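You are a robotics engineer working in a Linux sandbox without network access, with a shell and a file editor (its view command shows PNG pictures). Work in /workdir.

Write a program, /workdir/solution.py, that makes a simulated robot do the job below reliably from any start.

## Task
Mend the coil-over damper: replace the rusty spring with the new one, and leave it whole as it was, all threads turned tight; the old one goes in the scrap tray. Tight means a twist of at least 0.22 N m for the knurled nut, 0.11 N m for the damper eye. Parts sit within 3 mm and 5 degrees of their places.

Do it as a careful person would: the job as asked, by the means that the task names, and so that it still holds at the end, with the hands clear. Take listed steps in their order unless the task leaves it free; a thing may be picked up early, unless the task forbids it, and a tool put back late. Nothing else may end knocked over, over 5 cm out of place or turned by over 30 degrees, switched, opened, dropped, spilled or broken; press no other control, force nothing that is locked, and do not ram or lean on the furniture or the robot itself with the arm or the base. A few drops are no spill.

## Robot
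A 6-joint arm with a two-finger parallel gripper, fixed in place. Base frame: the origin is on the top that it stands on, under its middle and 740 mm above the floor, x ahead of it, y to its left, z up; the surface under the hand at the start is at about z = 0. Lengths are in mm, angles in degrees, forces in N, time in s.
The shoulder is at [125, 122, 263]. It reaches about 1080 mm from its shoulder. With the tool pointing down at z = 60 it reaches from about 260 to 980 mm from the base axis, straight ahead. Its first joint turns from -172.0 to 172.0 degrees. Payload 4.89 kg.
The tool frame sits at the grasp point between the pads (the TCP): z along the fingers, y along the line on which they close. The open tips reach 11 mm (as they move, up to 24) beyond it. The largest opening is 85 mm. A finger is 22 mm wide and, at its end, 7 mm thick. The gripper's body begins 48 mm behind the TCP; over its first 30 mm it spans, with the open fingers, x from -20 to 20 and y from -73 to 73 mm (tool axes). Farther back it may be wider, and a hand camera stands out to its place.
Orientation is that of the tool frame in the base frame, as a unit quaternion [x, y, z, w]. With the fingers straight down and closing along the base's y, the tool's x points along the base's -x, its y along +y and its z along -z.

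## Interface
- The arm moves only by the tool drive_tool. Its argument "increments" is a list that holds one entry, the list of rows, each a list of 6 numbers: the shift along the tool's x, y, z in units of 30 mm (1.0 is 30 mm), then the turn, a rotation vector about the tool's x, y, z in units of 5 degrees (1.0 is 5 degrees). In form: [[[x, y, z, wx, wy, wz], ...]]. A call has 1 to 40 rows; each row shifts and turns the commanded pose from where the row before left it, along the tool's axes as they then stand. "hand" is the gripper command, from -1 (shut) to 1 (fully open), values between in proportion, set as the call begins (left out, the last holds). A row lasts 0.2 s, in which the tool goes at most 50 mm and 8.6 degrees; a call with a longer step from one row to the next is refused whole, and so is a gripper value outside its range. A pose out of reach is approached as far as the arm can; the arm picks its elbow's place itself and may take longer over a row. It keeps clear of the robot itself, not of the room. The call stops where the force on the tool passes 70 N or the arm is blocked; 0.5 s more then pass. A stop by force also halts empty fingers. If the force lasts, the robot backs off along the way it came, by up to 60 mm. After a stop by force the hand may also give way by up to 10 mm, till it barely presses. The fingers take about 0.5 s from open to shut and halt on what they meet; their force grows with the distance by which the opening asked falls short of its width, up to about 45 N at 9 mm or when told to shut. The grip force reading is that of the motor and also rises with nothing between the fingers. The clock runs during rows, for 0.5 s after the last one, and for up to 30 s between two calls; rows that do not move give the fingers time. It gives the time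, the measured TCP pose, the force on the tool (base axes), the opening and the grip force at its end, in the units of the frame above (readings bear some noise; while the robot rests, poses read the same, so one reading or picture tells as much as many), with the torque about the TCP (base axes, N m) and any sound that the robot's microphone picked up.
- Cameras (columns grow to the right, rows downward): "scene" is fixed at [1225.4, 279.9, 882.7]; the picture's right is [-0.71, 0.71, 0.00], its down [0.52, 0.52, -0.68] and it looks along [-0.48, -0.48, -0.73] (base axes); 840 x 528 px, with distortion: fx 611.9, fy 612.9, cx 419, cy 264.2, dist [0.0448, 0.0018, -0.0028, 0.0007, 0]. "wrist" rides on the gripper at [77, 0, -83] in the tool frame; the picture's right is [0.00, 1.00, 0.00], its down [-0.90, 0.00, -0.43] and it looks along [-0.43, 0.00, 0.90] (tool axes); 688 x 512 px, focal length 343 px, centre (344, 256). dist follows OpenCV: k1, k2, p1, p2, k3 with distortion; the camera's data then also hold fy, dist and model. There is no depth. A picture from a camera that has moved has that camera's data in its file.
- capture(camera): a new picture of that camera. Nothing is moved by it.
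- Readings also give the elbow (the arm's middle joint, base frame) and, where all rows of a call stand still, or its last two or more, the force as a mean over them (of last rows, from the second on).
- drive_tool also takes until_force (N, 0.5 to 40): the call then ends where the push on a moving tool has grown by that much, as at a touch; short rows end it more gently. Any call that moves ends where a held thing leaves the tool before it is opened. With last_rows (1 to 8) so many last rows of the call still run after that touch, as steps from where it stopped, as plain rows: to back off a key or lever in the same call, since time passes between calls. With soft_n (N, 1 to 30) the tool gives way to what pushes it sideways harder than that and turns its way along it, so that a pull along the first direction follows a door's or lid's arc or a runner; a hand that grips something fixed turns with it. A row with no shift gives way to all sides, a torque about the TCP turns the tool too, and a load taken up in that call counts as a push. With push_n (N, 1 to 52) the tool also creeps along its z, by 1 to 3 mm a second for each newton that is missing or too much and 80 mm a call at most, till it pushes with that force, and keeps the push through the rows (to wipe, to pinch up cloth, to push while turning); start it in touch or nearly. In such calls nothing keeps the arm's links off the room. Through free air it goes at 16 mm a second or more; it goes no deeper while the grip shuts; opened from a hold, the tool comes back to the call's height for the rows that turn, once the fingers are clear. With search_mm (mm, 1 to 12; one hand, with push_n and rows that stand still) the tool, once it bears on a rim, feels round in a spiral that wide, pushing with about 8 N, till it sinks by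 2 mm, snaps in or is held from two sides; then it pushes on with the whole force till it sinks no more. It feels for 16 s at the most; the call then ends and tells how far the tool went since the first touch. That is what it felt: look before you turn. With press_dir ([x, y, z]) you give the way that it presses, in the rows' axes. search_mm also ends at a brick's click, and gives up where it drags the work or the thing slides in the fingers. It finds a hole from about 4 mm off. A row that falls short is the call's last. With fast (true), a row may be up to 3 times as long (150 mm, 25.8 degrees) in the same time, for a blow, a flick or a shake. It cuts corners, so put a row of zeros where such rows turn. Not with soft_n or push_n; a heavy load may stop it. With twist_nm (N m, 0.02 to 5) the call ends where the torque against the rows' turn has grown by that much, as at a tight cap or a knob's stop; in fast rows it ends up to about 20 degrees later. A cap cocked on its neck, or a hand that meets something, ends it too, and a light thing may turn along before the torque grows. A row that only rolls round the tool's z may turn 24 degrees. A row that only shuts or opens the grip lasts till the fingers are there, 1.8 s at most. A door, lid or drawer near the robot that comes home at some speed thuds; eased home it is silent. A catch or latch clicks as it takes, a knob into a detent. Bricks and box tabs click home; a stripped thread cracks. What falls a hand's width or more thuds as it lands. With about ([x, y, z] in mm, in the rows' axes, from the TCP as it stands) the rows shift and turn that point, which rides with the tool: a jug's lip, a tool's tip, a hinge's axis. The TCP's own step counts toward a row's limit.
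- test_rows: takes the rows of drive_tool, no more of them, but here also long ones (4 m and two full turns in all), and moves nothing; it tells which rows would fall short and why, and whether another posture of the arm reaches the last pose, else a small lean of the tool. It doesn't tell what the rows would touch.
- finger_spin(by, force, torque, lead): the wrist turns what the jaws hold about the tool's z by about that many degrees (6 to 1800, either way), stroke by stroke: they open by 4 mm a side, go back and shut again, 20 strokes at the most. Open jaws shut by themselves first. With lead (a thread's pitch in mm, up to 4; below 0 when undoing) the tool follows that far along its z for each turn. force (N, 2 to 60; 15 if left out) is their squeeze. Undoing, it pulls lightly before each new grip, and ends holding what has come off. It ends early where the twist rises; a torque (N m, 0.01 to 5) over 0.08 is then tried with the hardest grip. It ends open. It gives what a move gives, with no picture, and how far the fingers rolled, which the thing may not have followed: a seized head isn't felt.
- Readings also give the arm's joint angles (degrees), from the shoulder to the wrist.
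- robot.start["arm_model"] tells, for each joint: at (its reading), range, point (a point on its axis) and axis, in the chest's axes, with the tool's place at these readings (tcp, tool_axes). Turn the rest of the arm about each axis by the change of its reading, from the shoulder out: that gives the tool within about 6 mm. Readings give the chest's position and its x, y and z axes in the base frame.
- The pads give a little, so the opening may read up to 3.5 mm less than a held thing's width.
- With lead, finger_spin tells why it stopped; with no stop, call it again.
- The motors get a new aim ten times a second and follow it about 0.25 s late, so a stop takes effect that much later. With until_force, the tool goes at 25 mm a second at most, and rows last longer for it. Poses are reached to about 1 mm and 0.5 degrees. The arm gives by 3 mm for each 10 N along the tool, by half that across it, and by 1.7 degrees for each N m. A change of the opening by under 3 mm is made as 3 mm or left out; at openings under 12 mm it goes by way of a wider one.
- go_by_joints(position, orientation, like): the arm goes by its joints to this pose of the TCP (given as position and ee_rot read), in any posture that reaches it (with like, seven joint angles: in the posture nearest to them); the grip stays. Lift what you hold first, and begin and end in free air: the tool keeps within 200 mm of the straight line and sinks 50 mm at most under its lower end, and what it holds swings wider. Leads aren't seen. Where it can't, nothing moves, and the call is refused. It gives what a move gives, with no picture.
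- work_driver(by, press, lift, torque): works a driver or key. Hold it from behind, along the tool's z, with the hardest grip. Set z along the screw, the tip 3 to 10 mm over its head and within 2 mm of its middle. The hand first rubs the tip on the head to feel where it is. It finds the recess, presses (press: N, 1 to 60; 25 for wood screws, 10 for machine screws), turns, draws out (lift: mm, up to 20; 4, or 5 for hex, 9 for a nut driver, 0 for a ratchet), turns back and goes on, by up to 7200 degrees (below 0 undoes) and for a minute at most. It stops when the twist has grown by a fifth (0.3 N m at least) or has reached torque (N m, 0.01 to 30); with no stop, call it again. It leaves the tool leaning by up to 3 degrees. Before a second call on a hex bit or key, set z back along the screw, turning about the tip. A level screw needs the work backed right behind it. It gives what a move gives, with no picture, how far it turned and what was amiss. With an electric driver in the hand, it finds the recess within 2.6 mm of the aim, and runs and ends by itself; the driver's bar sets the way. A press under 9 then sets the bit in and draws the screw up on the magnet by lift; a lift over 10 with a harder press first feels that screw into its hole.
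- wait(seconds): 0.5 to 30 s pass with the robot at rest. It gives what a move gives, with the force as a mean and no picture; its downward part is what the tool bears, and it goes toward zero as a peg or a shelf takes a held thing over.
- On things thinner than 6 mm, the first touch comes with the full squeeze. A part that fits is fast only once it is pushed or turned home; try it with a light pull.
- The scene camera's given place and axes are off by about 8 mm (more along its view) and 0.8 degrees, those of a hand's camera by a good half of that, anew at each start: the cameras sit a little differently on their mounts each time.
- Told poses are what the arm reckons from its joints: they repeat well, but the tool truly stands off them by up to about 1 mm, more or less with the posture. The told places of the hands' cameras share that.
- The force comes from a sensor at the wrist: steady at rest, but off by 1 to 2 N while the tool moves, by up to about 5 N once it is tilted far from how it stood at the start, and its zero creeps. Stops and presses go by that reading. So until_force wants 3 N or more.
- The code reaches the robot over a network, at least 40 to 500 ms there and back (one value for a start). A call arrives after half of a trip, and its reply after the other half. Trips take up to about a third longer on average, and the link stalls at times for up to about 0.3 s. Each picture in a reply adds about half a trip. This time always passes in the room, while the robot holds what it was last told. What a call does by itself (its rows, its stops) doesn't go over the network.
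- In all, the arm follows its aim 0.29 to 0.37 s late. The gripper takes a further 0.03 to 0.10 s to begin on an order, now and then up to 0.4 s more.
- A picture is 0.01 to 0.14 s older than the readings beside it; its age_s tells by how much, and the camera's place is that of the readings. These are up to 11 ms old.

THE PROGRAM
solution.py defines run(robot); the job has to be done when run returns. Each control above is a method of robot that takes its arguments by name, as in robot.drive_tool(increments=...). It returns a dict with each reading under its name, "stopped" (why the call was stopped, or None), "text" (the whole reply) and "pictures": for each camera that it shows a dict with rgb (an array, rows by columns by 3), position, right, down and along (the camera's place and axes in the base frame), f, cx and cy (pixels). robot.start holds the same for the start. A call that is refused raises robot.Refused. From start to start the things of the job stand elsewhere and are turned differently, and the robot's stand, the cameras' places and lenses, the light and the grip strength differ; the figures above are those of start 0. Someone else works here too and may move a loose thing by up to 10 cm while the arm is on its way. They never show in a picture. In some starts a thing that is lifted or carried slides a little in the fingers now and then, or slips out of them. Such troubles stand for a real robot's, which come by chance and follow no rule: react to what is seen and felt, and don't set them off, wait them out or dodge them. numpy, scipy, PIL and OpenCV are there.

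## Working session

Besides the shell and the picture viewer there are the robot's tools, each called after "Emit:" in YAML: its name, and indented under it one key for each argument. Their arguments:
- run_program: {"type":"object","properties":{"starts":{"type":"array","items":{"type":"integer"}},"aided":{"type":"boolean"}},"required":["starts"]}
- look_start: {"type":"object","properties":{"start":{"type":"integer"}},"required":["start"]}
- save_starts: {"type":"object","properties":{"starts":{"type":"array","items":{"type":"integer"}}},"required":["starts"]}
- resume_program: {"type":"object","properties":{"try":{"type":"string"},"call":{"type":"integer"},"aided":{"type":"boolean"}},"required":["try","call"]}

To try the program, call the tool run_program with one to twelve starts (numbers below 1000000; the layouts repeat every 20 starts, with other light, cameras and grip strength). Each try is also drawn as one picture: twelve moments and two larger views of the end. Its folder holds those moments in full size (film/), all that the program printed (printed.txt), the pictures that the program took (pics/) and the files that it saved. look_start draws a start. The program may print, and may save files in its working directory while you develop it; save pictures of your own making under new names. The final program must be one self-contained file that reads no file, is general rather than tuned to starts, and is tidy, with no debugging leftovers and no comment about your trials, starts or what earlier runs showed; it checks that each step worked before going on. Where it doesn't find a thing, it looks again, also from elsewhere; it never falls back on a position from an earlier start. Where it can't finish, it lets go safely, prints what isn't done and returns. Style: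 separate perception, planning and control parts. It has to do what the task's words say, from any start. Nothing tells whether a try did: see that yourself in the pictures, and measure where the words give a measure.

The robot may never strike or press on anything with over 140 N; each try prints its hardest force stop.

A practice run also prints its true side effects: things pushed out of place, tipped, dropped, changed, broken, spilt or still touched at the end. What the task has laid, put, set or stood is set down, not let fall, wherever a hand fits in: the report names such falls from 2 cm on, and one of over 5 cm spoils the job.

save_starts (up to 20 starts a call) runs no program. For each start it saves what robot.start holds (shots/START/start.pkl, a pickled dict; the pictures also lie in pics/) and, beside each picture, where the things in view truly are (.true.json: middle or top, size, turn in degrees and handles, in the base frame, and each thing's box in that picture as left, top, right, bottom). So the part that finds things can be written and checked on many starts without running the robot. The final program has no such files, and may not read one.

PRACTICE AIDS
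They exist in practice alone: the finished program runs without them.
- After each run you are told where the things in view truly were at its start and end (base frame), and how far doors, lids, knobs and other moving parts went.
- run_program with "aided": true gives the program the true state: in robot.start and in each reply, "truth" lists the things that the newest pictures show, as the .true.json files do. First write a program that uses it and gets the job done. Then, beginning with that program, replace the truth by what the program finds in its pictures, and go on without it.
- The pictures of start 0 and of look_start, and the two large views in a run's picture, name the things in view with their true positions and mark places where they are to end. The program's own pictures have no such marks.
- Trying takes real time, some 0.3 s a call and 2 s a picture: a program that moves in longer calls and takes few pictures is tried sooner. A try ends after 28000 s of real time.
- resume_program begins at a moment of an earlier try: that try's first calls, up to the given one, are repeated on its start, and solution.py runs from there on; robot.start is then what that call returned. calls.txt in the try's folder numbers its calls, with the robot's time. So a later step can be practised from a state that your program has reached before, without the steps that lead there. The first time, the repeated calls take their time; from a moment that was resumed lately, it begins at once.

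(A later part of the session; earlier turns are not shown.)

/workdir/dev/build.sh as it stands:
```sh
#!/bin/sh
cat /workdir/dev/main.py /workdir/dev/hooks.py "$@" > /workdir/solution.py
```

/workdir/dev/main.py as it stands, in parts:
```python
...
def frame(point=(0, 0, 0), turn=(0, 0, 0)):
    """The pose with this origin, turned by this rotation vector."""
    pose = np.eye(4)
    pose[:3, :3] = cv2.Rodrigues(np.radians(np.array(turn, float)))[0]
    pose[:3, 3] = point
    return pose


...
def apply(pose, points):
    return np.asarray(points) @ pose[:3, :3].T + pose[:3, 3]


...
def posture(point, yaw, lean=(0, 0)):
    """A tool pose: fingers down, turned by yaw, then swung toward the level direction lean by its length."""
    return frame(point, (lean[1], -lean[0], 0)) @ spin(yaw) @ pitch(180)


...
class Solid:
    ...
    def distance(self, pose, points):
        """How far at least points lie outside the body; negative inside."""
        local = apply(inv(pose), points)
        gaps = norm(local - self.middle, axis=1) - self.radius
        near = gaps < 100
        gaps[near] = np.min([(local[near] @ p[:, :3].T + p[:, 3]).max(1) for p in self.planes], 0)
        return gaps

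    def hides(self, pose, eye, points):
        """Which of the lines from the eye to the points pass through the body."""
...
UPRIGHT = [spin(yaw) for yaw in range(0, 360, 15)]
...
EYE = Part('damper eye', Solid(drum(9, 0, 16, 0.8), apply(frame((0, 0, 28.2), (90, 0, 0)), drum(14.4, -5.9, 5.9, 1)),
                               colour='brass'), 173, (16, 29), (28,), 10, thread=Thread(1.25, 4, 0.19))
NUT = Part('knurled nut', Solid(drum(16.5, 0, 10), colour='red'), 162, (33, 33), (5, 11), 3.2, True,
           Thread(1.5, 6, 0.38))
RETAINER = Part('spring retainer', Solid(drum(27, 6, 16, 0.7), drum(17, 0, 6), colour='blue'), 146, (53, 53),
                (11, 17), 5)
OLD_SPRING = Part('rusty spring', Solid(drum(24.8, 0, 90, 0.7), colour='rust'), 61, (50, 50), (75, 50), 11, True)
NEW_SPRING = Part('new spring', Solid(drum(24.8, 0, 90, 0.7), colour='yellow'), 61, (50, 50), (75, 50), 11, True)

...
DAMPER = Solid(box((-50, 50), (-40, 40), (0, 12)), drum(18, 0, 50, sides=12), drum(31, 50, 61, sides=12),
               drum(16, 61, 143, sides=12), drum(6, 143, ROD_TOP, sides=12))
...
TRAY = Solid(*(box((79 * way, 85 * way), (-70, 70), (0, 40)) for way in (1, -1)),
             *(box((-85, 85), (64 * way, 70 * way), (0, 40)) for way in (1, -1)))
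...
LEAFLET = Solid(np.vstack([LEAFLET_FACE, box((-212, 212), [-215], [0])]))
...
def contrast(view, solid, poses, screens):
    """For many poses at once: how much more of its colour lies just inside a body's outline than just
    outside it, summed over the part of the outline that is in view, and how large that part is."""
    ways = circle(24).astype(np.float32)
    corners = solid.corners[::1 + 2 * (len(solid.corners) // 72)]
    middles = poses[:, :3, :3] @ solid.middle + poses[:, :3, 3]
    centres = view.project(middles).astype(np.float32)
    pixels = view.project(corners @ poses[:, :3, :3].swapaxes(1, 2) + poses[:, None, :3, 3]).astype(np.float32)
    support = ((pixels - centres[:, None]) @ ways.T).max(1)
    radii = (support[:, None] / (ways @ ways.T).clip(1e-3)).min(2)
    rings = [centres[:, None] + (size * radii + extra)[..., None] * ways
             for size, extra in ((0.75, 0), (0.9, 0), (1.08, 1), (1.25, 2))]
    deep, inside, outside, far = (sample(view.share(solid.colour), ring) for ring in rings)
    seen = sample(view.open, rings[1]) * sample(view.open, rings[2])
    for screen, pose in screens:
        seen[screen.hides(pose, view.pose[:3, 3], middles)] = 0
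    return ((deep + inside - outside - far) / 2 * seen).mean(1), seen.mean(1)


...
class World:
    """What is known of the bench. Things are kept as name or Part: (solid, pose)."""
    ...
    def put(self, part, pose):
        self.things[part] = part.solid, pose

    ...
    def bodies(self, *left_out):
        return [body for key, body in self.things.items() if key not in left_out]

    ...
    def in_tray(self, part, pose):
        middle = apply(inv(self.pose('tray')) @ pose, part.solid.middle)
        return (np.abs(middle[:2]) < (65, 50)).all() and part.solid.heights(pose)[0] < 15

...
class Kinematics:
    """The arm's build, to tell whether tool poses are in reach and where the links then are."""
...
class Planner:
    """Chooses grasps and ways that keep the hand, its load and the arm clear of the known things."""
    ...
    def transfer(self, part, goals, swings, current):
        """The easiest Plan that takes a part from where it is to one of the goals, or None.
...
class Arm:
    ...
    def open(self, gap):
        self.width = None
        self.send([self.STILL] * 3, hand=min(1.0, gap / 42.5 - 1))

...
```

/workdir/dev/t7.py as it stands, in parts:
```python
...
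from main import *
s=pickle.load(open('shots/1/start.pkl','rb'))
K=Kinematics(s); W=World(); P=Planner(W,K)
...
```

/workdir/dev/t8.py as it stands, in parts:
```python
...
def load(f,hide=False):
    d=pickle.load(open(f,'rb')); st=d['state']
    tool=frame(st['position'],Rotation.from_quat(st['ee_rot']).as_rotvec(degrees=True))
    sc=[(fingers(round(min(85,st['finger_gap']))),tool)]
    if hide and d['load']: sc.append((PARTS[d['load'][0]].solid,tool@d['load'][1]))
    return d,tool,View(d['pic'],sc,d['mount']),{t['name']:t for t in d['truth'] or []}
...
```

```bash
cd /workdir; for r in 1 15; do awk '/== scrap/{f=1} f' runs/011_start$r/log.txt | grep -v 'transfer(' | cut -c1-200 | head -42; echo; done
```

```text
== scrap (rusty spring) at call 171
      #172 t=311.7 rows=3 {'hand': 0.7882352941176471} p=[589.7, -254.1, 49.4] yaw=-30.1 lean=[-0.4, 0.5] F=[0.49, -0.1, -0.05] T=0.01 gap=76.3 
      #173 t=315.5 rows=15 {} p=[808.4, -154.7, 182.7] yaw=-15.1 lean=[14.1, -3.8] F=[1.0, -0.6, 0.3] T=0.05 gap=76.3 
      #174 picture v024
  settle() -> (<[810.9, -155.6, 61.0] head 177.1 tilt 0.0>, 0.79) [0.0s]
  recheck(rusty spring) -> 1.08 [0.0s] TRUE [810.0, -155.0, 107.0] yaw 180.0 tilt 0 err [0.9, -0.6, -1.0]
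      #175 t=317.1 rows=2 {} p=[808.8, -155.6, 183.1] yaw=-15.1 lean=[14.2, -3.9] F=[0.9, -0.6, -0.1] T=0.04 gap=76.3 
      #176 t=320.6 rows=14 {'until_force': 4} p=[808.5, -155.1, 145.1] yaw=-15.1 lean=[14.2, -3.9] F=[0.5, -0.5, 0.3] T=0.05 gap=76.3 
      #177 picture v025
  settle() -> (<[810.8, -155.7, 61.0] head -179.0 tilt 0.0>, 0.68) [0.0s]
  recheck(rusty spring) -> 0.18 [0.0s] TRUE [810.0, -155.0, 107.0] yaw 180.0 tilt 0 err [0.8, -0.7, -1.0]
      #178 t=322.5 rows=4 {'hand': -1.0} p=[808.5, -155.1, 145.6] yaw=-15.2 lean=[14.4, -4.1] F=[0.36, -0.41, 1.89] T=0.04 gap=48.8 
      #179 t=324.8 rows=18 {} p=[808.6, -154.6, 194.0] yaw=-15.2 lean=[14.4, -4.0] F=[0.5, -0.5, -0.3] T=-0.13 gap=11.2 ['stopped in row 7: the held thing left the tool; the commanded pose is now the 
  !! take: the part slipped out of the fingers
  !! scrap: the part slipped out of the fingers
== recover () at call 179
      #181 t=330.9 rows=3 {'hand': -0.4541176470588235} p=[808.6, -154.6, 194.0] yaw=-15.2 lean=[14.3, -4.0] F=[0.93, -0.48, -0.28] T=0.02 gap=23.6 
      #182 t=333.0 rows=7 {} p=[808.2, -154.6, 260.1] yaw=-15.2 lean=[14.3, -4.0] F=[0.6, -0.9, 0.2] T=0.04 gap=23.6 
      #183 t=334.8 rows=3 {'hand': 1.0} p=[808.2, -154.7, 260.1] yaw=-15.2 lean=[14.3, -4.0] F=[0.7, -0.8, -0.04] T=0.03 gap=85.2 
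  recover() -> None [0.0s]
== scrap (rusty spring) at call 183
      #184 t=336.7 rows=6 {} p=[804.8, -153.8, 329.3] yaw=-21.6 lean=[-0.1, 0.2] F=[-0.14, 0.07, 0.5] T=0.01 gap=85.2 
      #185 picture v026
      #186 t=341.7 rows=20 {} p=[804.9, -153.8, 329.3] yaw=108.2 lean=[-0.0, -0.0] F=[0.43, -0.43, 0.07] T=0.01 gap=85.2 
      #187 picture v027
== inspect (rusty spring, [809.9, -155.2, 182.0]) at call 187
      #188 t=343.7 rows=5 {} p=[809.1, -155.2, 291.5] yaw=118.3 lean=[0.1, -0.1] F=[0.64, -0.31, 0.17] T=0.02 gap=85.2 
      #189 picture v028
      #190 t=348.8 rows=21 {} p=[809.6, -154.7, 291.5] yaw=-21.9 lean=[-0.2, -0.3] F=[0.37, -0.68, -0.07] T=0.02 gap=85.2 
      #191 picture v029
  find_part(rusty spring) -> (None, 0) [1.1s]
  inspect(rusty spring) -> False [1.2s]
      #192 t=354.9 rows=20 {} p=[804.9, -154.1, 329.1] yaw=-151.8 lean=[-0.2, -0.3] F=[0.36, -0.17, -0.18] T=0.0 gap=85.2 
      #193 picture v030
      #194 t=359.9 rows=20 {} p=[811.0, -123.9, 328.8] yaw=-20.0 lean=[0.2, -0.3] F=[0.3, -0.68, 0.51] T=0.02 gap=85.2 
      #195 picture v031
      #196 t=362.7 rows=9 {} p=[819.9, 17.5, 328.4] yaw=-10.0 lean=[-0.2, -0.2] F=[0.27, -0.07, -0.01] T=0.03 gap=85.2 
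      #197 picture v032
      #198 t=365.3 rows=8 {} p=[708.8, 19.2, 328.6] yaw=-9.5 lean=[-0.1, -0.1] F=[0.1, -0.04, 0.02] T=0.0 gap=85.2 
      #199 picture v033
      #200 t=368.6 rows=12 {} p=[608.6, -154.4, 328.7] yaw=-25.1 lean=[0.0, 0.1] F=[0.39, -0.15, 0.16] T=0.02 gap=85.2 
      #201 picture v034

== scrap (rusty spring) at call 171
      #172 t=347.6 rows=3 {'hand': 0.7882352941176471} p=[778.7, -6.1, 49.1] yaw=-14.9 lean=[-0.5, 0.3] F=[-0.38, -1.19, 0.11] T=0.0 gap=76.3 
      #173 t=352.3 rows=18 {} p=[806.7, -155.4, 184.8] yaw=-16.2 lean=[14.3, -4.4] F=[-0.6, -1.1, 0.5] T=0.07 gap=76.3 
      #174 picture v024
  settle() -> (<[810.9, -156.6, 61.0] head -174.2 tilt 0.0>, 0.77) [0.0s]
  recheck(rusty spring) -> 1.28 [0.1s] TRUE [810.0, -155.0, 107.0] yaw 180.0 tilt 0 err [0.9, -1.6, -1.0]
      #175 t=354.4 rows=2 {} p=[808.0, -155.6, 184.7] yaw=-16.4 lean=[14.4, -4.4] F=[-0.4, -1.4, 0.3] T=0.08 gap=76.3 
      #176 t=358.1 rows=14 {'until_force': 4} p=[808.0, -156.0, 146.0] yaw=-16.4 lean=[14.4, -4.4] F=[-0.5, -1.1, -0.1] T=0.05 gap=76.3 
      #177 picture v025
  settle() -> (<[810.7, -156.5, 61.0] head 179.3 tilt 0.0>, 0.66) [0.0s]
  recheck(rusty spring) -> 0.28 [0.1s] TRUE [810.0, -155.0, 107.0] yaw 180.0 tilt 0 err [0.7, -1.5, -1.0]
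      #178 t=360.6 rows=4 {'hand': -1.0} p=[808.0, -155.8, 146.5] yaw=-16.2 lean=[14.3, -4.5] F=[-0.41, -0.45, 1.79] T=0.05 gap=49.0 
      #179 t=363.9 rows=17 {} p=[808.1, -156.1, 247.5] yaw=-16.2 lean=[14.5, -4.4] F=[-0.5, -1.4, -0.3] T=0.07 gap=0.0 ['stopped in row 13: the held thing left the tool; the commanded pose is now the 
  !! take: the part slipped out of the fingers
  !! scrap: the part slipped out of the fingers
== recover () at call 179
      #181 t=370.5 rows=3 {'hand': -0.7176470588235294} p=[808.0, -156.1, 247.4] yaw=-16.2 lean=[14.3, -4.4] F=[-0.46, -1.22, -0.54] T=0.06 gap=11.9 
      #182 t=371.7 rows=2 {} p=[808.0, -156.0, 259.9] yaw=-16.2 lean=[14.3, -4.4] F=[0.2, -1.0, -1.0] T=0.05 gap=11.9 
      #183 t=373.6 rows=3 {'hand': 1.0} p=[808.0, -156.0, 259.8] yaw=-16.2 lean=[14.3, -4.4] F=[0.21, -1.08, -0.86] T=0.05 gap=85.0 
  recover() -> None [0.0s]
== scrap (rusty spring) at call 183
      #184 t=375.7 rows=6 {} p=[805.3, -155.7, 329.9] yaw=-21.7 lean=[-0.2, 0.0] F=[-0.52, -0.67, 0.54] T=0.02 gap=85.0 
      #185 picture v026
== inspect (rusty spring, [809.7, -156.1, 182.0]) at call 185
      #186 t=381.4 rows=21 {} p=[809.7, -155.5, 291.6] yaw=117.8 lean=[0.0, 0.0] F=[0.06, -0.31, 0.75] T=0.03 gap=85.0 
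      #187 picture v027
      #188 t=387.0 rows=21 {} p=[809.5, -155.7, 292.6] yaw=-22.1 lean=[-0.1, -0.1] F=[-0.17, -1.13, 0.6] T=0.02 gap=85.0 
      #189 picture v028
  find_part(rusty spring) -> (None, 0) [1.1s]
  inspect(rusty spring) -> False [1.2s]
      #190 t=393.5 rows=20 {} p=[804.8, -155.9, 329.3] yaw=108.0 lean=[0.1, 0.1] F=[0.07, -1.13, 0.36] T=0.0 gap=85.0 
      #191 picture v029
      #192 t=402.2 rows=36 {} p=[804.9, -156.0, 329.3] yaw=-151.6 lean=[-0.1, -0.1] F=[-0.12, -0.91, 0.77] T=0.01 gap=85.0 
      #193 picture v030
      #194 t=407.6 rows=20 {} p=[809.9, -125.2, 329.6] yaw=-19.8 lean=[-0.0, 0.0] F=[-0.12, -1.24, -0.04] T=0.0 gap=85.0 
      #195 picture v031
      #196 t=410.9 rows=9 {} p=[819.9, 15.8, 329.9] yaw=-10.0 lean=[0.4, 0.1] F=[-0.37, -1.15, -0.11] T=0.01 gap=85.0 
      #197 picture v032
== inspect (rusty spring, [807.3, -207.9, 24.8]) at call 197
      #198 t=414.9 rows=13 {} p=[807.2, -207.8, 264.5] yaw=-25.3 lean=[-0.1, 0.0] F=[-0.15, -1.07, 0.3] T=0.02 gap=85.0 
      #199 picture v033
      #200 t=420.6 rows=21 {} p=[807.5, -207.8, 134.8] yaw=114.5 lean=[-0.3, 0.0] F=[-0.2, -1.4, 0.41] T=0.03 gap=85.0 
```

```bash
cd /workdir && awk '/== fit/{f=1} f' runs/011_start0/log.txt | grep -v 'transfer(' | cut -c1-190 | awk '/fit \(knurled/{g=1} g' | awk 'NR<34 || /until|twist_nm.*stopp|rows=2 |^ +[a-z]|^==/' | head -150
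```

```text
== fit (knurled nut) at call 231
      #232 t=404.6 rows=3 {'hand': 0.388235294117647} p=[811.5, -155.2, 215.3] yaw=-29.5 lean=[-1.1, 0.2] F=[-0.42, 0.21, -0.61] T=-0.01 gap=59.5 
      #233 t=408.4 rows=15 {} p=[750.7, -5.2, 44.9] yaw=-15.1 lean=[-0.3, 0.0] F=[-0.9, 0.5, 0.7] T=0.01 gap=59.5 
      #234 picture v044
  settle() -> (<[751.2, -5.1, 0.0] head 0.7 tilt 0.0>, 1.00) [0.0s]
  recheck(knurled nut) -> 0.28 [0.1s] TRUE [751.0, -5.0, 5.0] yaw 146.0 tilt 0 err [0.2, -0.1, 0.0]
      #235 t=409.7 rows=2 {} p=[750.7, -5.3, 45.1] yaw=-15.1 lean=[-0.3, 0.0] F=[-0.9, 0.4, 0.7] T=0.01 gap=59.5 
      #236 t=412.0 rows=8 {'until_force': 4} p=[750.8, -5.6, 25.0] yaw=-15.1 lean=[-0.3, 0.0] F=[-0.5, 0.2, 0.0] T=0.01 gap=59.5 
      #237 picture v045
  settle() -> (<[750.9, -4.9, 0.0] head -5.3 tilt 0.0>, 0.97) [0.0s]
  recheck(knurled nut) -> 0.34 [0.0s] TRUE [751.0, -5.0, 5.0] yaw 146.0 tilt 0 err [-0.1, 0.1, 0.0]
      #238 t=413.8 rows=4 {'hand': -1.0} p=[750.8, -5.6, 25.3] yaw=-15.1 lean=[-0.0, -0.1] F=[-0.65, 0.54, -0.25] T=0.0 gap=33.1 
      #239 t=415.3 rows=4 {} p=[750.8, -5.6, 50.3] yaw=-15.1 lean=[-0.0, -0.1] F=[-0.8, 0.5, -0.3] T=0.0 gap=33.1 
      #240 picture v046
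  measure_hold(knurled nut) -> <[-0.1, 0.1, 25.0] yaw 90 lean [-0.0, -0.0]> [0.1s]
  check_hold(knurled nut) -> None [0.1s] TRUE [751.0, -6.0, 30.0] yaw 146.0 tilt 0 err [-0.1, 0.4, 0.3]
  take(knurled nut) -> None [0.6s] TRUE [751.0, -6.0, 30.0] yaw 146.0 tilt 0 err [-0.1, 0.4, 0.3]
  choose(knurled nut) -> <[810.4, -155.0, 171.0] head -119.8 tilt 0.0> [0.0s] TRUE [751.0, -6.0, 30.0] yaw 146.0 tilt 0 err [-0.1, 0.4, 0.3]
      #241 t=419.3 rows=15 {} p=[810.5, -155.2, 241.7] yaw=-29.5 lean=[0.2, -0.3] F=[-1.2, 0.6, 0.6] T=0.0 gap=33.1 
      #242 t=425.0 rows=25 {} p=[810.4, -155.0, 241.8] yaw=139.8 lean=[-0.1, -0.1] F=[0.2, 0.4, 0.3] T=0.0 gap=33.1 
      #243 picture v047
  measure_hold(knurled nut) -> <[0.4, 0.1, 25.4] yaw 90 lean [-1.0, -0.0]> [0.1s]
  check_hold(knurled nut) -> None [0.1s] TRUE [810.0, -155.0, 221.0] yaw -59.0 tilt 0 err [0.5, -0.3, 0.3]
      #244 t=426.9 rows=5 {} p=[810.5, -155.1, 217.4] yaw=140.3 lean=[-0.5, 0.4] F=[-0.7, 0.5, 0.7] T=0.0 gap=33.1 
      #245 picture v048
  measure_hold(knurled nut) -> <[0.1, 0.2, 25.3] yaw 90 lean [-0.0, -0.0]> [0.1s]
  check_hold(knurled nut) -> None [0.1s] TRUE [810.0, -155.0, 197.0] yaw -58.0 tilt 1 err [0.3, -0.1, 0.1]
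      #246 t=428.2 rows=2 {} p=[810.5, -155.1, 217.5] yaw=140.3 lean=[-0.5, 0.4] F=[-0.6, 0.3, 0.7] T=0.0 gap=33.1 
  carry(knurled nut) -> None [0.3s] TRUE [810.0, -155.0, 197.0] yaw -58.0 tilt 1 err [0.3, -0.1, 0.2]
      #247 t=430.3 rows=7 {'until_force': 4} p=[810.5, -155.0, 202.2] yaw=140.3 lean=[-0.5, 0.4] F=[-0.8, 0.2, 0.0] T=0.0 gap=33.1 
      #248 t=432.5 rows=11 {'until_force': 3} p=[810.1, -154.9, 196.2] yaw=140.3 lean=[-0.5, 0.4] F=[-0.7, -0.1, 0.2] T=0.0 gap=33.1 ["stopped in row 8: the force on the tool changed by as m
  lower(knurled nut) -> True [0.0s] TRUE [810.0, -155.0, 176.0] yaw -58.0 tilt 0 err [-0.1, 0.1, -0.1] foot 170.9
      #249 t=433.4 rows=1 {} p=[810.1, -154.9, 196.2] yaw=140.3 lean=[-0.5, 0.4] F=[-1.0, 0.2, 2.3] T=-0.02 gap=33.1 
  start_thread(knurled nut) -> 324.10 [0.0s] TRUE [810.0, -155.0, 174.0] yaw -21.0 tilt 0 err [0.1, -0.0, 0.6]
      #257 t=453.0 rows=2 {} p=[810.4, -155.0, 196.4] yaw=140.5 lean=[0.1, -0.0] F=[-0.8, 0.4, 0.3] T=-0.01 gap=46.8 
      #264 t=467.1 rows=2 {} p=[810.4, -154.9, 193.5] yaw=140.2 lean=[0.1, -0.0] F=[0.0, 1.1, 0.6] T=-0.01 gap=46.8 
      #271 t=480.5 rows=2 {} p=[810.2, -154.7, 191.7] yaw=140.4 lean=[-0.2, -0.2] F=[-0.2, 0.1, -0.2] T=-0.01 gap=47.5 
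      #278 t=494.0 rows=2 {} p=[810.3, -154.7, 190.4] yaw=140.4 lean=[-0.1, -0.1] F=[-0.7, 0.6, -0.1] T=-0.01 gap=46.8 
      #285 t=507.6 rows=2 {} p=[810.6, -155.0, 189.1] yaw=140.2 lean=[-0.3, -0.0] F=[-0.4, 0.4, 0.3] T=0.0 gap=47.5 
      #292 t=521.0 rows=2 {} p=[810.5, -154.8, 187.8] yaw=140.3 lean=[-0.3, -0.0] F=[0.2, -0.8, 0.6] T=0.0 gap=46.8 
      #296 t=528.8 rows=33 {'twist_nm': 0.19} p=[810.1, -154.9, 187.3] yaw=-73.6 lean=[-0.0, 0.3] F=[-0.2, -0.1, 0.4] T=-0.41 gap=32.9 ['stopped in row 13: the torque grew by the amount aske
      #297 t=529.9 rows=2 {} p=[810.0, -154.9, 187.3] yaw=-74.2 lean=[-0.0, 0.3] F=[-0.6, -0.5, -0.2] T=0.42 gap=32.9 
  screw_home(knurled nut) -> -0.33 [0.1s] TRUE [810.0, -155.0, 167.0] yaw -58.0 tilt 0 err [-0.0, 0.2, 0.4]
  settle() -> (<[810.3, -154.6, 162.4] head -74.3 tilt 0.3>, 0.66) [0.0s]
  fit(knurled nut) -> None [1.3s] TRUE [810.0, -155.0, 167.0] yaw -58.0 tilt 0 err [0.3, 0.3, 0.4]
== fit (damper eye) at call 300
  settle() -> (<[650.4, -95.2, -0.0] head -0.3 tilt 0.0>, 0.70) [0.0s]
  recheck(damper eye) -> 0.10 [0.1s] TRUE [650.0, -95.0, 21.0] yaw -180.0 tilt 0 err [0.4, -0.2, 0.3]
      #304 t=539.1 rows=2 {} p=[649.8, -96.7, 80.8] yaw=0.1 lean=[-0.0, 0.1] F=[-0.7, 0.6, 1.1] T=0.0 gap=42.0 
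      #305 t=542.6 rows=14 {'until_force': 4} p=[649.8, -96.7, 41.8] yaw=0.1 lean=[-0.0, 0.1] F=[-1.2, 0.3, 1.0] T=0.0 gap=42.0 
  settle() -> (<[650.6, -95.1, 0.0] head -0.7 tilt 0.0>, 0.77) [0.0s]
  recheck(damper eye) -> 0.27 [0.1s] TRUE [650.0, -95.0, 21.0] yaw -180.0 tilt 0 err [0.6, -0.1, 0.3]
  measure_hold(damper eye) -> <[-0.6, 0.0, 41.7] yaw -360 lean [0.0, 0.0]> [0.1s]
  check_hold(damper eye) -> None [0.1s] TRUE [651.0, -97.0, 46.0] yaw -180.0 tilt 0 err [0.3, 0.4, -0.0]
  take(damper eye) -> None [0.4s] TRUE [651.0, -97.0, 46.0] yaw -180.0 tilt 0 err [0.3, 0.4, -0.0]
  choose(damper eye) -> <[810.4, -155.0, 178.0] head 0.2 tilt 0.0> [0.0s] TRUE [651.0, -97.0, 46.0] yaw -180.0 tilt 0 err [0.3, 0.4, -0.0]
  measure_hold(damper eye) -> <[-0.7, -0.1, 41.4] yaw -0 lean [-1.0, 0.0]> [0.1s]
  check_hold(damper eye) -> None [0.1s] TRUE [810.0, -155.0, 238.0] yaw -179.0 tilt 1 err [0.6, -0.1, -0.3]
  measure_hold(damper eye) -> <[-0.3, -0.2, 41.8] yaw -0 lean [-1.0, 0.0]> [0.1s]
  check_hold(damper eye) -> None [0.1s] TRUE [810.0, -155.0, 213.0] yaw -179.0 tilt 1 err [0.2, 0.2, -0.1]
      #315 t=554.4 rows=2 {} p=[809.2, -154.6, 233.3] yaw=0.6 lean=[0.7, -0.2] F=[-0.5, -0.3, 0.4] T=0.01 gap=16.1 
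  carry(damper eye) -> None [0.3s] TRUE [810.0, -155.0, 213.0] yaw -179.0 tilt 1 err [0.1, 0.2, -0.2]
      #316 t=555.9 rows=4 {'until_force': 4} p=[809.7, -155.3, 225.6] yaw=0.6 lean=[0.8, -0.2] F=[-0.1, -0.5, -0.1] T=0.01 gap=16.1 
      #317 t=557.9 rows=11 {'until_force': 3} p=[809.6, -154.7, 219.6] yaw=0.6 lean=[0.7, -0.1] F=[-0.3, 0.2, 1.1] T=0.02 gap=16.1 ["stopped in row 7: the force on the tool changed by as muc
  lower(damper eye) -> True [0.0s] TRUE [810.0, -155.0, 199.0] yaw -179.0 tilt 0 err [0.5, 0.1, 0.1] foot 177.7
  start_thread(damper eye) -> 184.40 [0.0s] TRUE [810.0, -155.0, 199.0] yaw -4.0 tilt 0 err [-0.3, 0.2, -0.3]
      #325 t=572.9 rows=2 {} p=[810.1, -156.4, 220.4] yaw=-4.2 lean=[0.3, 0.1] F=[-0.8, 0.2, -0.2] T=0.0 gap=43.7 
      #332 t=583.8 rows=2 {} p=[810.8, -156.0, 218.9] yaw=-4.0 lean=[0.0, 0.1] F=[-1.2, 0.4, -0.1] T=0.0 gap=43.7 
      #339 t=594.8 rows=2 {} p=[810.5, -155.9, 218.5] yaw=-3.6 lean=[0.1, 0.2] F=[-0.6, 0.8, 0.1] T=0.01 gap=43.7 
      #346 t=605.9 rows=2 {} p=[810.4, -155.4, 217.9] yaw=-3.9 lean=[0.5, -0.0] F=[-2.0, 0.3, 0.0] T=-0.01 gap=43.7 
      #353 t=617.4 rows=2 {} p=[810.5, -155.4, 217.3] yaw=-3.8 lean=[0.2, 0.2] F=[-0.6, -0.3, -0.5] T=-0.01 gap=43.7 
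      #360 t=628.9 rows=2 {} p=[810.4, -155.6, 216.7] yaw=-3.7 lean=[0.0, -0.0] F=[-0.7, -0.3, 0.6] T=0.0 gap=43.7 
      #367 t=639.6 rows=2 {} p=[810.6, -155.6, 215.9] yaw=-4.0 lean=[0.1, 0.2] F=[-0.1, -0.1, 0.0] T=0.0 gap=43.7 
      #371 t=647.2 rows=12 {'twist_nm': 0.095} p=[810.1, -155.0, 215.6] yaw=-166.3 lean=[-0.1, -0.1] F=[-0.4, -0.4, 0.3] T=-0.13 gap=16.1 ['stopped in row 10: the torque grew by the amount a
      #372 t=648.3 rows=2 {} p=[810.1, -155.0, 215.6] yaw=-167.4 lean=[-0.2, -0.1] F=[0.0, -0.3, -0.4] T=0.1 gap=16.1 
      #373 t=649.4 rows=2 {} p=[810.1, -155.0, 215.6] yaw=-169.4 lean=[-0.2, -0.1] F=[-0.2, -0.4, -0.1] T=0.14 gap=16.1 
      #374 t=650.5 rows=2 {} p=[810.1, -155.0, 215.6] yaw=-171.4 lean=[-0.2, -0.1] F=[-1.0, 1.0, -0.2] T=0.17 gap=16.1 
      #375 t=651.6 rows=2 {} p=[810.1, -155.0, 215.6] yaw=-173.3 lean=[-0.2, -0.1] F=[-0.1, 0.7, 0.7] T=0.18 gap=16.1 
      #376 t=652.7 rows=2 {} p=[810.1, -155.0, 215.6] yaw=-175.5 lean=[-0.2, -0.0] F=[-0.4, -0.3, 0.7] T=0.21 gap=16.1 
  screw_home(damper eye) -> 3.27 [0.1s] TRUE [810.0, -155.0, 194.0] yaw -175.0 tilt 0 err [0.0, -0.0, 0.9]
  settle() -> (<[810.1, -155.2, 172.7] head -175.7 tilt 0.2>, 0.59) [0.0s]
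  fit(damper eye) -> None [1.0s] TRUE [810.0, -155.0, 194.0] yaw -175.0 tilt 0 err [0.2, -0.2, 0.0]
```

```bash
cd /workdir && for r in 8 0; do awk '/== fit/{f=1} /fit \(knurled/{exit} f' runs/011_start$r/log.txt | grep -v 'transfer(' | cut -c1-200 | grep -v picture; done | head -120; grep -h "calibrate" runs/011_*/log.txt
```

```text
== fit (new spring) at call 194
      #195 t=353.4 rows=3 {'hand': 0.7882352941176471} p=[615.9, -836.5, 135.8] yaw=-30.1 lean=[26.1, -15.3] F=[-0.71, -1.43, -1.59] T=0.05 gap=76.3 
      #196 t=359.2 rows=25 {} p=[265.2, -485.0, 121.8] yaw=-64.8 lean=[0.1, 0.2] F=[0.02, 0.23, -0.31] T=0.01 gap=76.3 
  settle() -> (<[264.8, -484.9, 0.0] head -6.6 tilt 0.0>, 1.00) [0.0s]
  recheck(new spring) -> 0.86 [0.1s] TRUE [265.0, -485.0, 45.0] yaw -49.0 tilt 0 err [-0.2, 0.1, 0.0]
      #198 t=360.6 rows=2 {} p=[265.3, -485.0, 121.8] yaw=-64.8 lean=[0.1, 0.2] F=[0.3, 0.0, -0.1] T=0.01 gap=76.3 
      #199 t=364.1 rows=14 {'until_force': 4} p=[265.2, -484.2, 84.7] yaw=-64.8 lean=[0.1, 0.2] F=[-0.3, 0.3, 0.1] T=0.01 gap=76.0 
  settle() -> (<[265.0, -485.5, 0.0] head -6.9 tilt 0.0>, 0.81) [0.0s]
  recheck(new spring) -> 0.69 [0.0s] TRUE [265.0, -485.0, 45.0] yaw -49.0 tilt 0 err [0.0, -0.5, 0.0]
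      #201 t=366.0 rows=4 {'hand': -1.0} p=[265.3, -484.1, 84.9] yaw=-64.8 lean=[0.1, 0.1] F=[-0.03, 0.37, 0.22] T=0.0 gap=49.0 
      #202 t=367.6 rows=4 {} p=[265.4, -484.1, 109.3] yaw=-64.8 lean=[0.0, 0.3] F=[0.3, 0.3, -2.6] T=-0.02 gap=49.0 
  measure_hold(new spring) -> <[0.1, -0.4, 85.3] yaw 90 lean [-1.0, 0.0]> [0.1s]
  check_hold(new spring) -> None [0.1s] TRUE [265.0, -484.0, 70.0] yaw -49.0 tilt 0 err [0.5, -0.9, -1.0]
  take(new spring) -> None [0.6s] TRUE [265.0, -484.0, 70.0] yaw -49.0 tilt 0 err [0.5, -0.9, -1.0]
  choose(new spring) -> <[463.1, -682.3, 61.0] head -165.2 tilt 0.0> [0.0s] TRUE [265.0, -484.0, 70.0] yaw -49.0 tilt 0 err [0.5, -0.9, -1.0]
      #204 t=372.0 rows=17 {} p=[463.0, -680.6, 301.8] yaw=-75.3 lean=[0.4, -1.2] F=[0.2, 0.3, -2.0] T=0.0 gap=49.0 
  measure_hold(new spring) -> <[0.1, -0.3, 85.3] yaw 90 lean [-1.0, 0.0]> [0.1s]
  check_hold(new spring) -> None [0.1s] TRUE [463.0, -682.0, 262.0] yaw -60.0 tilt 1 err [0.2, -0.2, -0.5]
      #206 t=374.0 rows=5 {} p=[463.0, -680.8, 277.0] yaw=-75.3 lean=[0.4, -1.2] F=[0.0, -0.2, -2.5] T=0.0 gap=49.0 
  measure_hold(new spring) -> <[-0.4, -0.2, 85.4] yaw 90 lean [-1.0, 0.0]> [0.1s]
  check_hold(new spring) -> None [0.1s] TRUE [463.0, -682.0, 237.0] yaw -60.0 tilt 1 err [0.4, -0.7, -0.4]
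      #208 t=375.4 rows=2 {} p=[462.9, -680.8, 277.2] yaw=-75.3 lean=[0.4, -0.6] F=[0.0, 0.3, -2.3] T=0.0 gap=49.0 
  carry(new spring) -> None [0.4s] TRUE [463.0, -681.0, 237.0] yaw -60.0 tilt 1 err [0.3, -1.3, -0.2]
      #209 t=384.1 rows=40 {'until_force': 4} p=[463.2, -682.2, 156.7] yaw=-75.3 lean=[0.4, -0.6] F=[-0.4, 0.2, -2.0] T=0.0 gap=49.0 
      #210 t=385.4 rows=3 {'until_force': 4} p=[463.3, -682.4, 151.3] yaw=-75.3 lean=[0.4, -0.6] F=[0.4, -0.1, -2.1] T=-0.01 gap=49.0 
      #211 t=387.4 rows=10 {'until_force': 3} p=[463.5, -682.7, 147.1] yaw=-75.3 lean=[0.4, -0.6] F=[0.3, -0.3, -1.9] T=-0.02 gap=49.0 ["stopped in row 7: the force on the tool changed by as much as w
  lower(new spring) -> True [0.0s] TRUE [463.0, -683.0, 107.0] yaw -60.0 tilt 1 err [0.9, -1.2, -0.3] foot 61.6
      #212 t=388.9 rows=3 {'hand': 0.5294117647058822} p=[463.4, -682.7, 147.1] yaw=-75.3 lean=[0.4, -0.6] F=[0.01, 0.06, -0.28] T=0.0 gap=65.2 
      #213 t=391.0 rows=7 {} p=[463.1, -682.2, 216.3] yaw=-75.3 lean=[0.4, -0.6] F=[-0.1, -0.4, -0.5] T=-0.01 gap=65.2 
  settle() -> (<[463.6, -683.6, 62.6] head -164.6 tilt 0.2>, 1.00) [0.0s]
  fit(new spring) -> None [1.2s] TRUE [463.0, -684.0, 107.0] yaw -60.0 tilt 0 err [0.4, 0.3, 0.6]
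== fit (spring retainer) at call 214
      #215 t=392.8 rows=3 {'hand': 0.8588235294117648} p=[463.2, -682.3, 216.3] yaw=-75.3 lean=[0.4, -0.6] F=[-0.01, -0.17, -0.4] T=-0.01 gap=79.2 
      #216 t=396.2 rows=13 {} p=[532.4, -531.6, 45.0] yaw=-60.1 lean=[-0.3, -0.1] F=[0.2, 0.3, 0.0] T=0.0 gap=79.2 
  settle() -> (<[532.8, -532.1, 0.0] head -150.0 tilt 0.0>, 0.00) [0.0s]
  settle() -> (<[579.0, -582.7, 0.0] head 0.7 tilt 0.0>, 1.00) [0.0s]
  find_part(spring retainer) -> (<[579.0, -582.7, 0.0] head 0.7 tilt 0.0>, 1.00) [0.0s]
  recheck(spring retainer) -> 68.47 [0.1s] TRUE [579.0, -582.0, 8.0] yaw 152.0 tilt 0 err [-0.0, -0.7, 0.0]
      #218 t=398.4 rows=6 {} p=[578.9, -582.7, 45.6] yaw=-60.1 lean=[-0.3, -0.1] F=[-0.03, -0.06, -0.29] T=-0.01 gap=79.2 
  settle() -> (<[578.7, -582.0, 0.0] head -150.1 tilt 0.0>, 1.00) [0.0s]
  recheck(spring retainer) -> 0.73 [0.1s] TRUE [579.0, -582.0, 8.0] yaw 152.0 tilt 0 err [-0.3, -0.0, 0.0]
      #220 t=399.8 rows=2 {} p=[578.8, -582.7, 45.6] yaw=-60.1 lean=[-0.2, -0.1] F=[-0.6, 0.3, -0.4] T=-0.01 gap=79.2 
      #221 t=402.3 rows=8 {'until_force': 4} p=[578.9, -582.2, 26.5] yaw=-60.1 lean=[0.2, -0.1] F=[0.0, 0.0, 0.0] T=-0.01 gap=79.2 
  settle() -> (<[578.7, -582.0, 0.0] head -149.2 tilt 0.0>, 0.97) [0.0s]
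  recheck(spring retainer) -> 0.07 [0.1s] TRUE [579.0, -582.0, 8.0] yaw 152.0 tilt 0 err [-0.3, 0.0, 0.0]
      #223 t=404.2 rows=4 {'hand': -1.0} p=[578.4, -582.2, 26.7] yaw=-60.1 lean=[0.2, -0.1] F=[-0.03, 0.05, 0.09] T=0.0 gap=54.0 
      #224 t=405.7 rows=4 {} p=[578.1, -581.9, 51.7] yaw=-60.1 lean=[0.2, -0.1] F=[-0.2, 0.4, -1.1] T=-0.01 gap=54.0 
  measure_hold(spring retainer) -> <[0.1, -0.1, 26.5] yaw -270 lean [0.0, 0.0]> [0.1s]
  check_hold(spring retainer) -> None [0.1s] TRUE [578.0, -582.0, 33.0] yaw 152.0 tilt 0 err [-0.0, 0.1, 0.2]
  take(spring retainer) -> None [0.7s] TRUE [578.0, -582.0, 33.0] yaw 152.0 tilt 0 err [-0.0, 0.1, 0.2]
  choose(spring retainer) -> <[463.1, -682.3, 146.0] head -165.2 tilt 0.0> [0.0s] TRUE [578.0, -582.0, 33.0] yaw 152.0 tilt 0 err [-0.0, 0.1, 0.2]
      #226 t=409.8 rows=15 {} p=[462.4, -682.9, 243.1] yaw=-75.2 lean=[-0.1, 0.2] F=[0.1, 0.0, -0.8] T=0.02 gap=54.0 
  measure_hold(spring retainer) -> <[-0.1, -0.2, 27.0] yaw -270 lean [0.0, 0.0]> [0.1s]
  check_hold(spring retainer) -> None [0.1s] TRUE [462.0, -683.0, 224.0] yaw 137.0 tilt 0 err [0.2, 0.1, 0.1]
      #228 t=411.8 rows=5 {} p=[463.2, -683.2, 218.7] yaw=-75.2 lean=[-0.1, 0.2] F=[0.1, -0.1, -0.5] T=0.0 gap=54.0 
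  measure_hold(spring retainer) -> <[0.2, 0.0, 26.5] yaw 90 lean [0.0, 0.0]> [0.1s]
  check_hold(spring retainer) -> None [0.1s] TRUE [463.0, -683.0, 200.0] yaw 137.0 tilt 0 err [0.2, 0.1, 0.2]
      #230 t=413.1 rows=2 {} p=[463.2, -683.2, 218.7] yaw=-75.2 lean=[-0.1, 0.2] F=[0.3, -0.1, -0.5] T=-0.01 gap=54.0 
  carry(spring retainer) -> None [0.3s] TRUE [463.0, -683.0, 200.0] yaw 137.0 tilt 0 err [0.2, 0.1, 0.2]
      #231 t=416.9 rows=15 {'until_force': 4} p=[463.4, -682.9, 178.1] yaw=-75.2 lean=[-0.1, 0.2] F=[0.5, 0.3, -0.8] T=0.0 gap=54.0 
      #232 t=418.9 rows=11 {'until_force': 3} p=[463.5, -682.9, 172.8] yaw=-75.2 lean=[-0.0, 0.3] F=[0.4, 0.3, 0.4] T=0.01 gap=54.0 ["stopped in row 7: the force on the tool changed by as much as was 
  lower(spring retainer) -> True [0.0s] TRUE [463.0, -683.0, 154.0] yaw 137.0 tilt 0 err [0.5, 0.4, 0.3] foot 146.2
      #233 t=420.4 rows=3 {'hand': 0.6470588235294117} p=[463.5, -682.9, 172.8] yaw=-75.2 lean=[-0.0, 0.3] F=[0.28, 0.15, 0.22] T=-0.01 gap=69.8 
      #234 t=422.1 rows=5 {} p=[463.3, -682.9, 214.5] yaw=-75.2 lean=[0.0, 0.3] F=[0.3, 0.1, -0.4] T=-0.02 gap=69.8 
  settle() -> (<[463.3, -682.7, 145.9] head -165.2 tilt 0.3>, 1.00) [0.0s]
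  fit(spring retainer) -> None [1.1s] TRUE [463.0, -683.0, 154.0] yaw 137.0 tilt 0 err [0.3, 0.3, -0.1]
== fit (new spring) at call 192
      #193 t=336.2 rows=3 {'hand': 0.7882352941176471} p=[1003.5, -155.4, 130.8] yaw=-15.4 lean=[17.0, -4.8] F=[-0.8, -0.89, 0.72] T=0.01 gap=76.1 
      #194 t=342.3 rows=26 {} p=[619.4, -234.1, 118.4] yaw=-32.6 lean=[0.3, 0.0] F=[-0.6, 0.7, 0.5] T=0.01 gap=76.1 
  settle() -> (<[620.2, -233.8, 0.0] head -0.3 tilt 0.0>, 1.00) [0.0s]
  recheck(new spring) -> 0.33 [0.1s] TRUE [620.0, -234.0, 45.0] yaw -122.0 tilt 0 err [0.2, 0.2, 0.0]
      #196 t=343.7 rows=2 {} p=[620.1, -233.3, 118.6] yaw=-32.6 lean=[0.3, 0.0] F=[-0.4, 1.0, 0.3] T=0.0 gap=76.1 
      #197 t=347.0 rows=13 {'until_force': 4} p=[620.2, -233.2, 84.3] yaw=-32.6 lean=[0.3, 0.0] F=[-0.6, 0.4, 0.8] T=0.0 gap=76.1 
  settle() -> (<[620.6, -234.0, 0.0] head -0.1 tilt 0.0>, 0.98) [0.0s]
  recheck(new spring) -> 0.44 [0.1s] TRUE [620.0, -234.0, 45.0] yaw -122.0 tilt 0 err [0.6, -0.0, 0.0]
      #199 t=348.8 rows=4 {'hand': -1.0} p=[620.2, -233.4, 84.6] yaw=-32.3 lean=[0.0, -0.3] F=[-1.33, 1.16, 2.36] T=0.0 gap=49.9 
      #200 t=350.3 rows=4 {} p=[620.3, -233.7, 108.7] yaw=-32.3 lean=[-0.1, -0.3] F=[-0.8, -0.6, -3.1] T=-0.02 gap=49.9 
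  measure_hold(new spring) -> <[0.5, 0.1, 84.8] yaw 90 lean [-1.0, -0.0]> [0.1s]
  check_hold(new spring) -> None [0.2s] TRUE [620.0, -234.0, 69.0] yaw -122.0 tilt 0 err [0.8, -0.2, -0.1]
  take(new spring) -> None [0.8s] TRUE [620.0, -234.0, 69.0] yaw -122.0 tilt 0 err [0.8, -0.2, -0.1]
  choose(new spring) -> <[810.4, -155.0, 61.0] head -119.8 tilt 0.0> [0.0s] TRUE [620.0, -234.0, 69.0] yaw -122.0 tilt 0 err [0.8, -0.2, -0.1]
      #202 t=354.5 rows=16 {} p=[809.3, -153.3, 300.4] yaw=-29.4 lean=[1.2, -0.9] F=[-0.3, 0.3, -2.1] T=-0.02 gap=49.9 
  measure_hold(new spring) -> <[-0.1, -0.1, 84.6] yaw 90 lean [-0.0, -0.0]> [0.1s]
  check_hold(new spring) -> None [0.1s] TRUE [810.0, -154.0, 261.0] yaw -119.0 tilt 1 err [0.5, -0.2, -0.2]
      #204 t=356.5 rows=5 {} p=[809.9, -154.0, 275.5] yaw=-29.9 lean=[0.5, -0.3] F=[-0.2, 0.2, -1.8] T=0.0 gap=49.9 
  measure_hold(new spring) -> <[-0.4, -0.1, 84.3] yaw -270 lean [-0.0, -0.0]> [0.1s]
  check_hold(new spring) -> None [0.1s] TRUE [810.0, -154.0, 236.0] yaw -120.0 tilt 0 err [0.6, -0.5, 0.2]
      #206 t=357.8 rows=2 {} p=[810.0, -154.1, 275.7] yaw=-29.9 lean=[0.1, 0.1] F=[-0.8, 0.4, -1.7] T=0.0 gap=49.9 
  carry(new spring) -> None [0.4s] TRUE [810.0, -154.0, 236.0] yaw -120.0 tilt 0 err [0.5, -0.4, 0.4]
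      #207 t=366.5 rows=40 {'until_force': 4} p=[810.0, -154.7, 155.2] yaw=-29.9 lean=[0.1, 0.1] F=[-0.4, 0.3, -1.5] T=0.0 gap=49.9 
      #208 t=367.8 rows=3 {'until_force': 4} p=[810.2, -154.6, 149.3] yaw=-29.9 lean=[0.1, 0.1] F=[0.1, 0.2, -1.8] T=0.01 gap=49.9 
      #209 t=369.4 rows=10 {'until_force': 3} p=[810.1, -154.4, 147.0] yaw=-29.9 lean=[0.1, 0.1] F=[-0.1, 0.3, -1.4] T=0.0 gap=49.9 ["stopped in row 5: the force on the tool changed by as much as was 
  lower(new spring) -> True [0.0s] TRUE [810.0, -154.0, 107.0] yaw -120.0 tilt 0 err [0.6, -0.7, 0.7] foot 62.6
      #210 t=370.9 rows=3 {'hand': 0.5505882352941178} p=[810.1, -154.5, 147.0] yaw=-29.9 lean=[0.1, 0.1] F=[-0.4, 0.39, 0.25] T=0.0 gap=66.5 
      #211 t=373.0 rows=7 {} p=[809.7, -154.3, 215.3] yaw=-29.9 lean=[0.1, 0.1] F=[-0.8, 0.2, -0.7] T=-0.01 gap=66.5 
  settle() -> (<[810.3, -153.6, 62.6] head -120.9 tilt 0.1>, 1.00) [0.0s]
  fit(new spring) -> None [1.5s] TRUE [810.0, -154.0, 107.0] yaw -120.0 tilt 0 err [0.3, 0.3, 0.6]
== fit (spring retainer) at call 212
      #213 t=374.9 rows=3 {'hand': 0.8588235294117648} p=[809.7, -154.3, 215.2] yaw=-29.9 lean=[0.1, 0.1] F=[-0.73, 0.28, -0.81] T=-0.01 gap=79.2 
      #214 t=378.8 rows=16 {} p=[629.4, 34.1, 44.5] yaw=-14.8 lean=[0.1, -0.1] F=[-0.27, 0.62, -0.27] T=0.01 gap=79.2 
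  settle() -> (<[630.6, 35.6, 0.0] head -107.9 tilt 0.0>, 1.00) [0.0s]
  recheck(spring retainer) -> 0.15 [0.1s] TRUE [630.0, 36.0, 8.0] yaw -180.0 tilt 0 err [0.6, -0.4, 0.0]
      #216 t=380.1 rows=2 {} p=[630.2, 34.7, 44.7] yaw=-14.9 lean=[-0.0, -0.1] F=[-0.6, 0.0, -0.6] T=0.01 gap=79.2 
      #217 t=382.4 rows=8 {'until_force': 4} p=[630.1, 34.7, 26.7] yaw=-14.9 lean=[-0.0, -0.1] F=[-0.7, 0.9, 0.1] T=0.01 gap=79.2 
  settle() -> (<[630.3, 35.6, 0.0] head -104.0 tilt 0.0>, 1.00) [0.0s]
  recheck(spring retainer) -> 0.25 [0.1s] TRUE [630.0, 36.0, 8.0] yaw -180.0 tilt 0 err [0.3, -0.4, 0.0]
      #219 t=384.5 rows=4 {'hand': -1.0} p=[630.0, 34.7, 26.8] yaw=-14.9 lean=[-0.0, -0.1] F=[-0.55, 0.79, 0.48] T=0.01 gap=52.1 
      #220 t=386.0 rows=4 {} p=[630.0, 34.6, 51.7] yaw=-14.9 lean=[-0.0, -0.1] F=[-0.2, 0.4, -1.5] T=0.0 gap=52.1 
  measure_hold(spring retainer) -> <[0.1, -0.1, 26.5] yaw -270 lean [0.0, 0.0]> [0.1s]
  check_hold(spring retainer) -> None [0.2s] TRUE [630.0, 35.0, 33.0] yaw -180.0 tilt 0 err [-0.2, -0.5, 0.2]
  take(spring retainer) -> None [0.5s] TRUE [630.0, 35.0, 33.0] yaw -180.0 tilt 0 err [-0.2, -0.5, 0.2]
  choose(spring retainer) -> <[810.4, -155.0, 146.0] head -119.8 tilt 0.0> [0.0s] TRUE [630.0, 35.0, 33.0] yaw -180.0 tilt 0 err [-0.2, -0.5, 0.2]
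      #222 t=390.3 rows=17 {} p=[811.0, -155.3, 242.7] yaw=-29.5 lean=[-0.4, 0.2] F=[-0.7, 1.5, 0.0] T=0.01 gap=52.1 
  measure_hold(spring retainer) -> <[-0.3, -0.0, 26.6] yaw -270 lean [1.0, -0.0]> [0.1s]
  check_hold(spring retainer) -> None [0.1s] TRUE [811.0, -155.0, 224.0] yaw 165.0 tilt 1 err [0.0, -0.3, 0.1]
      #224 t=392.2 rows=5 {} p=[811.2, -155.2, 218.4] yaw=-29.5 lean=[-0.8, 0.6] F=[-0.9, 1.2, -0.1] T=0.0 gap=52.1 
  measure_hold(spring retainer) -> <[-0.4, 0.1, 27.1] yaw 90 lean [1.0, -0.0]> [0.1s]
  check_hold(spring retainer) -> None [0.1s] TRUE [811.0, -155.0, 200.0] yaw 165.0 tilt 1 err [0.2, -0.1, -0.7]
      #226 t=393.6 rows=2 {} p=[811.2, -155.2, 218.4] yaw=-29.5 lean=[-0.8, 0.6] F=[-0.7, 1.2, -0.1] T=0.0 gap=52.1 
  carry(spring retainer) -> None [0.3s] TRUE [811.0, -155.0, 200.0] yaw 165.0 tilt 1 err [0.2, -0.1, -0.7]
  calibrate() -> (<[810.5, -155.3, 0.0] head 176.6 tilt 0.0>, <[-2.0, 1.3, -3.5] head -0.0 tilt 0.3>, 0.84) [0.3s]
  calibrate() -> (<[810.4, -155.0, 0.0] head 0.2 tilt 0.0>, <[-1.9, 0.7, -2.9] head -0.1 tilt 0.3>, 0.79) [1.1s]
  calibrate() -> (<[810.2, -155.1, 0.0] head 1.9 tilt 0.0>, <[3.0, 3.5, 0.4] head 0.0 tilt 0.3>, 0.82) [0.3s]
  calibrate() -> (<[809.9, -155.2, 0.0] head 179.9 tilt 0.0>, <[3.2, 2.7, 1.0] head 0.1 tilt 0.4>, 0.79) [1.1s]
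  calibrate() -> (<[809.5, -156.0, 0.0] head 2.8 tilt 0.0>, <[0.9, -0.3, 0.5] head -0.0 tilt 0.2>, 0.84) [0.4s]
  calibrate() -> (<[809.7, -156.1, 0.0] head 178.7 tilt 0.0>, <[0.9, -0.4, 1.5] head 0.0 tilt 0.2>, 0.76) [1.1s]
  calibrate() -> (<[463.2, -682.2, 0.0] head -43.3 tilt 0.0>, <[0.8, -1.4, 3.1] head 0.1 tilt 0.3>, 0.82) [0.3s]
  calibrate() -> (<[463.1, -682.3, 0.0] head 134.8 tilt 0.0>, <[0.1, -2.6, 4.4] head 0.2 tilt 0.4>, 0.78) [1.1s]
```

```bash
cd /workdir && python - <<'EOF'
s=open('dev/main.py').read()
def rep(a,b,cnt=1):
    global s
    assert s.count(a)>=1,a
    s=s.replace(a,b)
rep("""    for screen, pose in screens:
        seen[screen.hides(pose, view.pose[:3, 3], middles)] = 0
""","""    rays = middles - view.pose[:3, 3]
    fronts = middles - solid.radius * rays / norm(rays, axis=1, keepdims=True)
    for screen, pose in screens:
        seen[screen.hides(pose, view.pose[:3, 3], fronts)] = 0
""")
rep("colour='rust'), 61,","colour='rust'), 62,"); rep("colour='yellow'), 61,","colour='yellow'), 62,")
open('dev/main.py','w').write(s)
EOF
cat > dev/t9.py <<'EOF'
import sys,pickle,time,glob
sys.path.insert(0,'dev')
from main import *
s=pickle.load(open('shots/1/start.pkl','rb'))
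K=Kinematics(s); W=World(); P=Planner(W,K)
d=frame((810,-155,0)); W.things['damper']=DAMPER,d; W.things['tray']=TRAY,frame((1030,-155,0)); W.things['leaflet']=LEAFLET,frame((925,-287,0),(0,0,1.5))
W.put(EYE,frame((650,-135,0),(0,0,158))); W.put(NUT,frame((720,-5,0))); W.put(RETAINER,frame((590,-254,0)))
cur=posture((700,0,260),0); SW=range(-135,136,15); rng=np.random.default_rng(0)
part={'s':NEW_SPRING,'e':EYE,'n':NUT,'r':RETAINER}[sys.argv[1]]; W.things.pop(part,None)
im=np.full((600,700,3),255,np.uint8); px=lambda p:(int(p[0]-500),int(150-p[1]))
for so,po in W.bodies():
    for pc in so.pieces: cv2.polylines(im,[cv2.convexHull(np.array([px(q) for q in apply(po,pc)]))],True,(0,0,0))
def room(pose): return min(so.distance(po,apply(pose,part.solid.skin)).min() for so,po in W.bodies(part))
n=bad=0
while n<120:
    p=np.array([810,-155,0])+np.r_[rng.uniform(-200,170),rng.uniform(-130,160),0]
    rests=part.rests[1] if part in (NEW_SPRING,EYE) else part.rests[0]
    pose=frame(p)@rests[rng.integers(len(rests))]
    r=room(pose)
    if r<0 or (r>4 and n%2) or W.in_tray(part,pose): continue
    W.put(part,pose); n+=1
    ok=P.transfer(part,[frame((640,60,0))@r for r in UPRIGHT+part.lying],SW,cur) is not None
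    bad+=not ok
    cv2.polylines(im,[cv2.convexHull(np.array([px(q) for q in apply(pose,part.solid.corners)]))],True,(0,200,0) if ok else (0,0,255),1+(not ok))
print(bad,n); cv2.imwrite(f'/tmp/g_{sys.argv[1]}.png',im[:520,50:650])
EOF
(python dev/t9.py s & python dev/t9.py e; wait; python dev/t9.py n & python dev/t9.py r; wait); python -c "
import cv2,numpy as np
a=[cv2.imread(f'/tmp/g_{k}.png') for k in 'senr']
cv2.imwrite('/tmp/a.png',np.vstack([np.hstack(a[:2]),np.hstack(a[2:])]))"
```

```text
41 120
5 120
2 120
3 120
```

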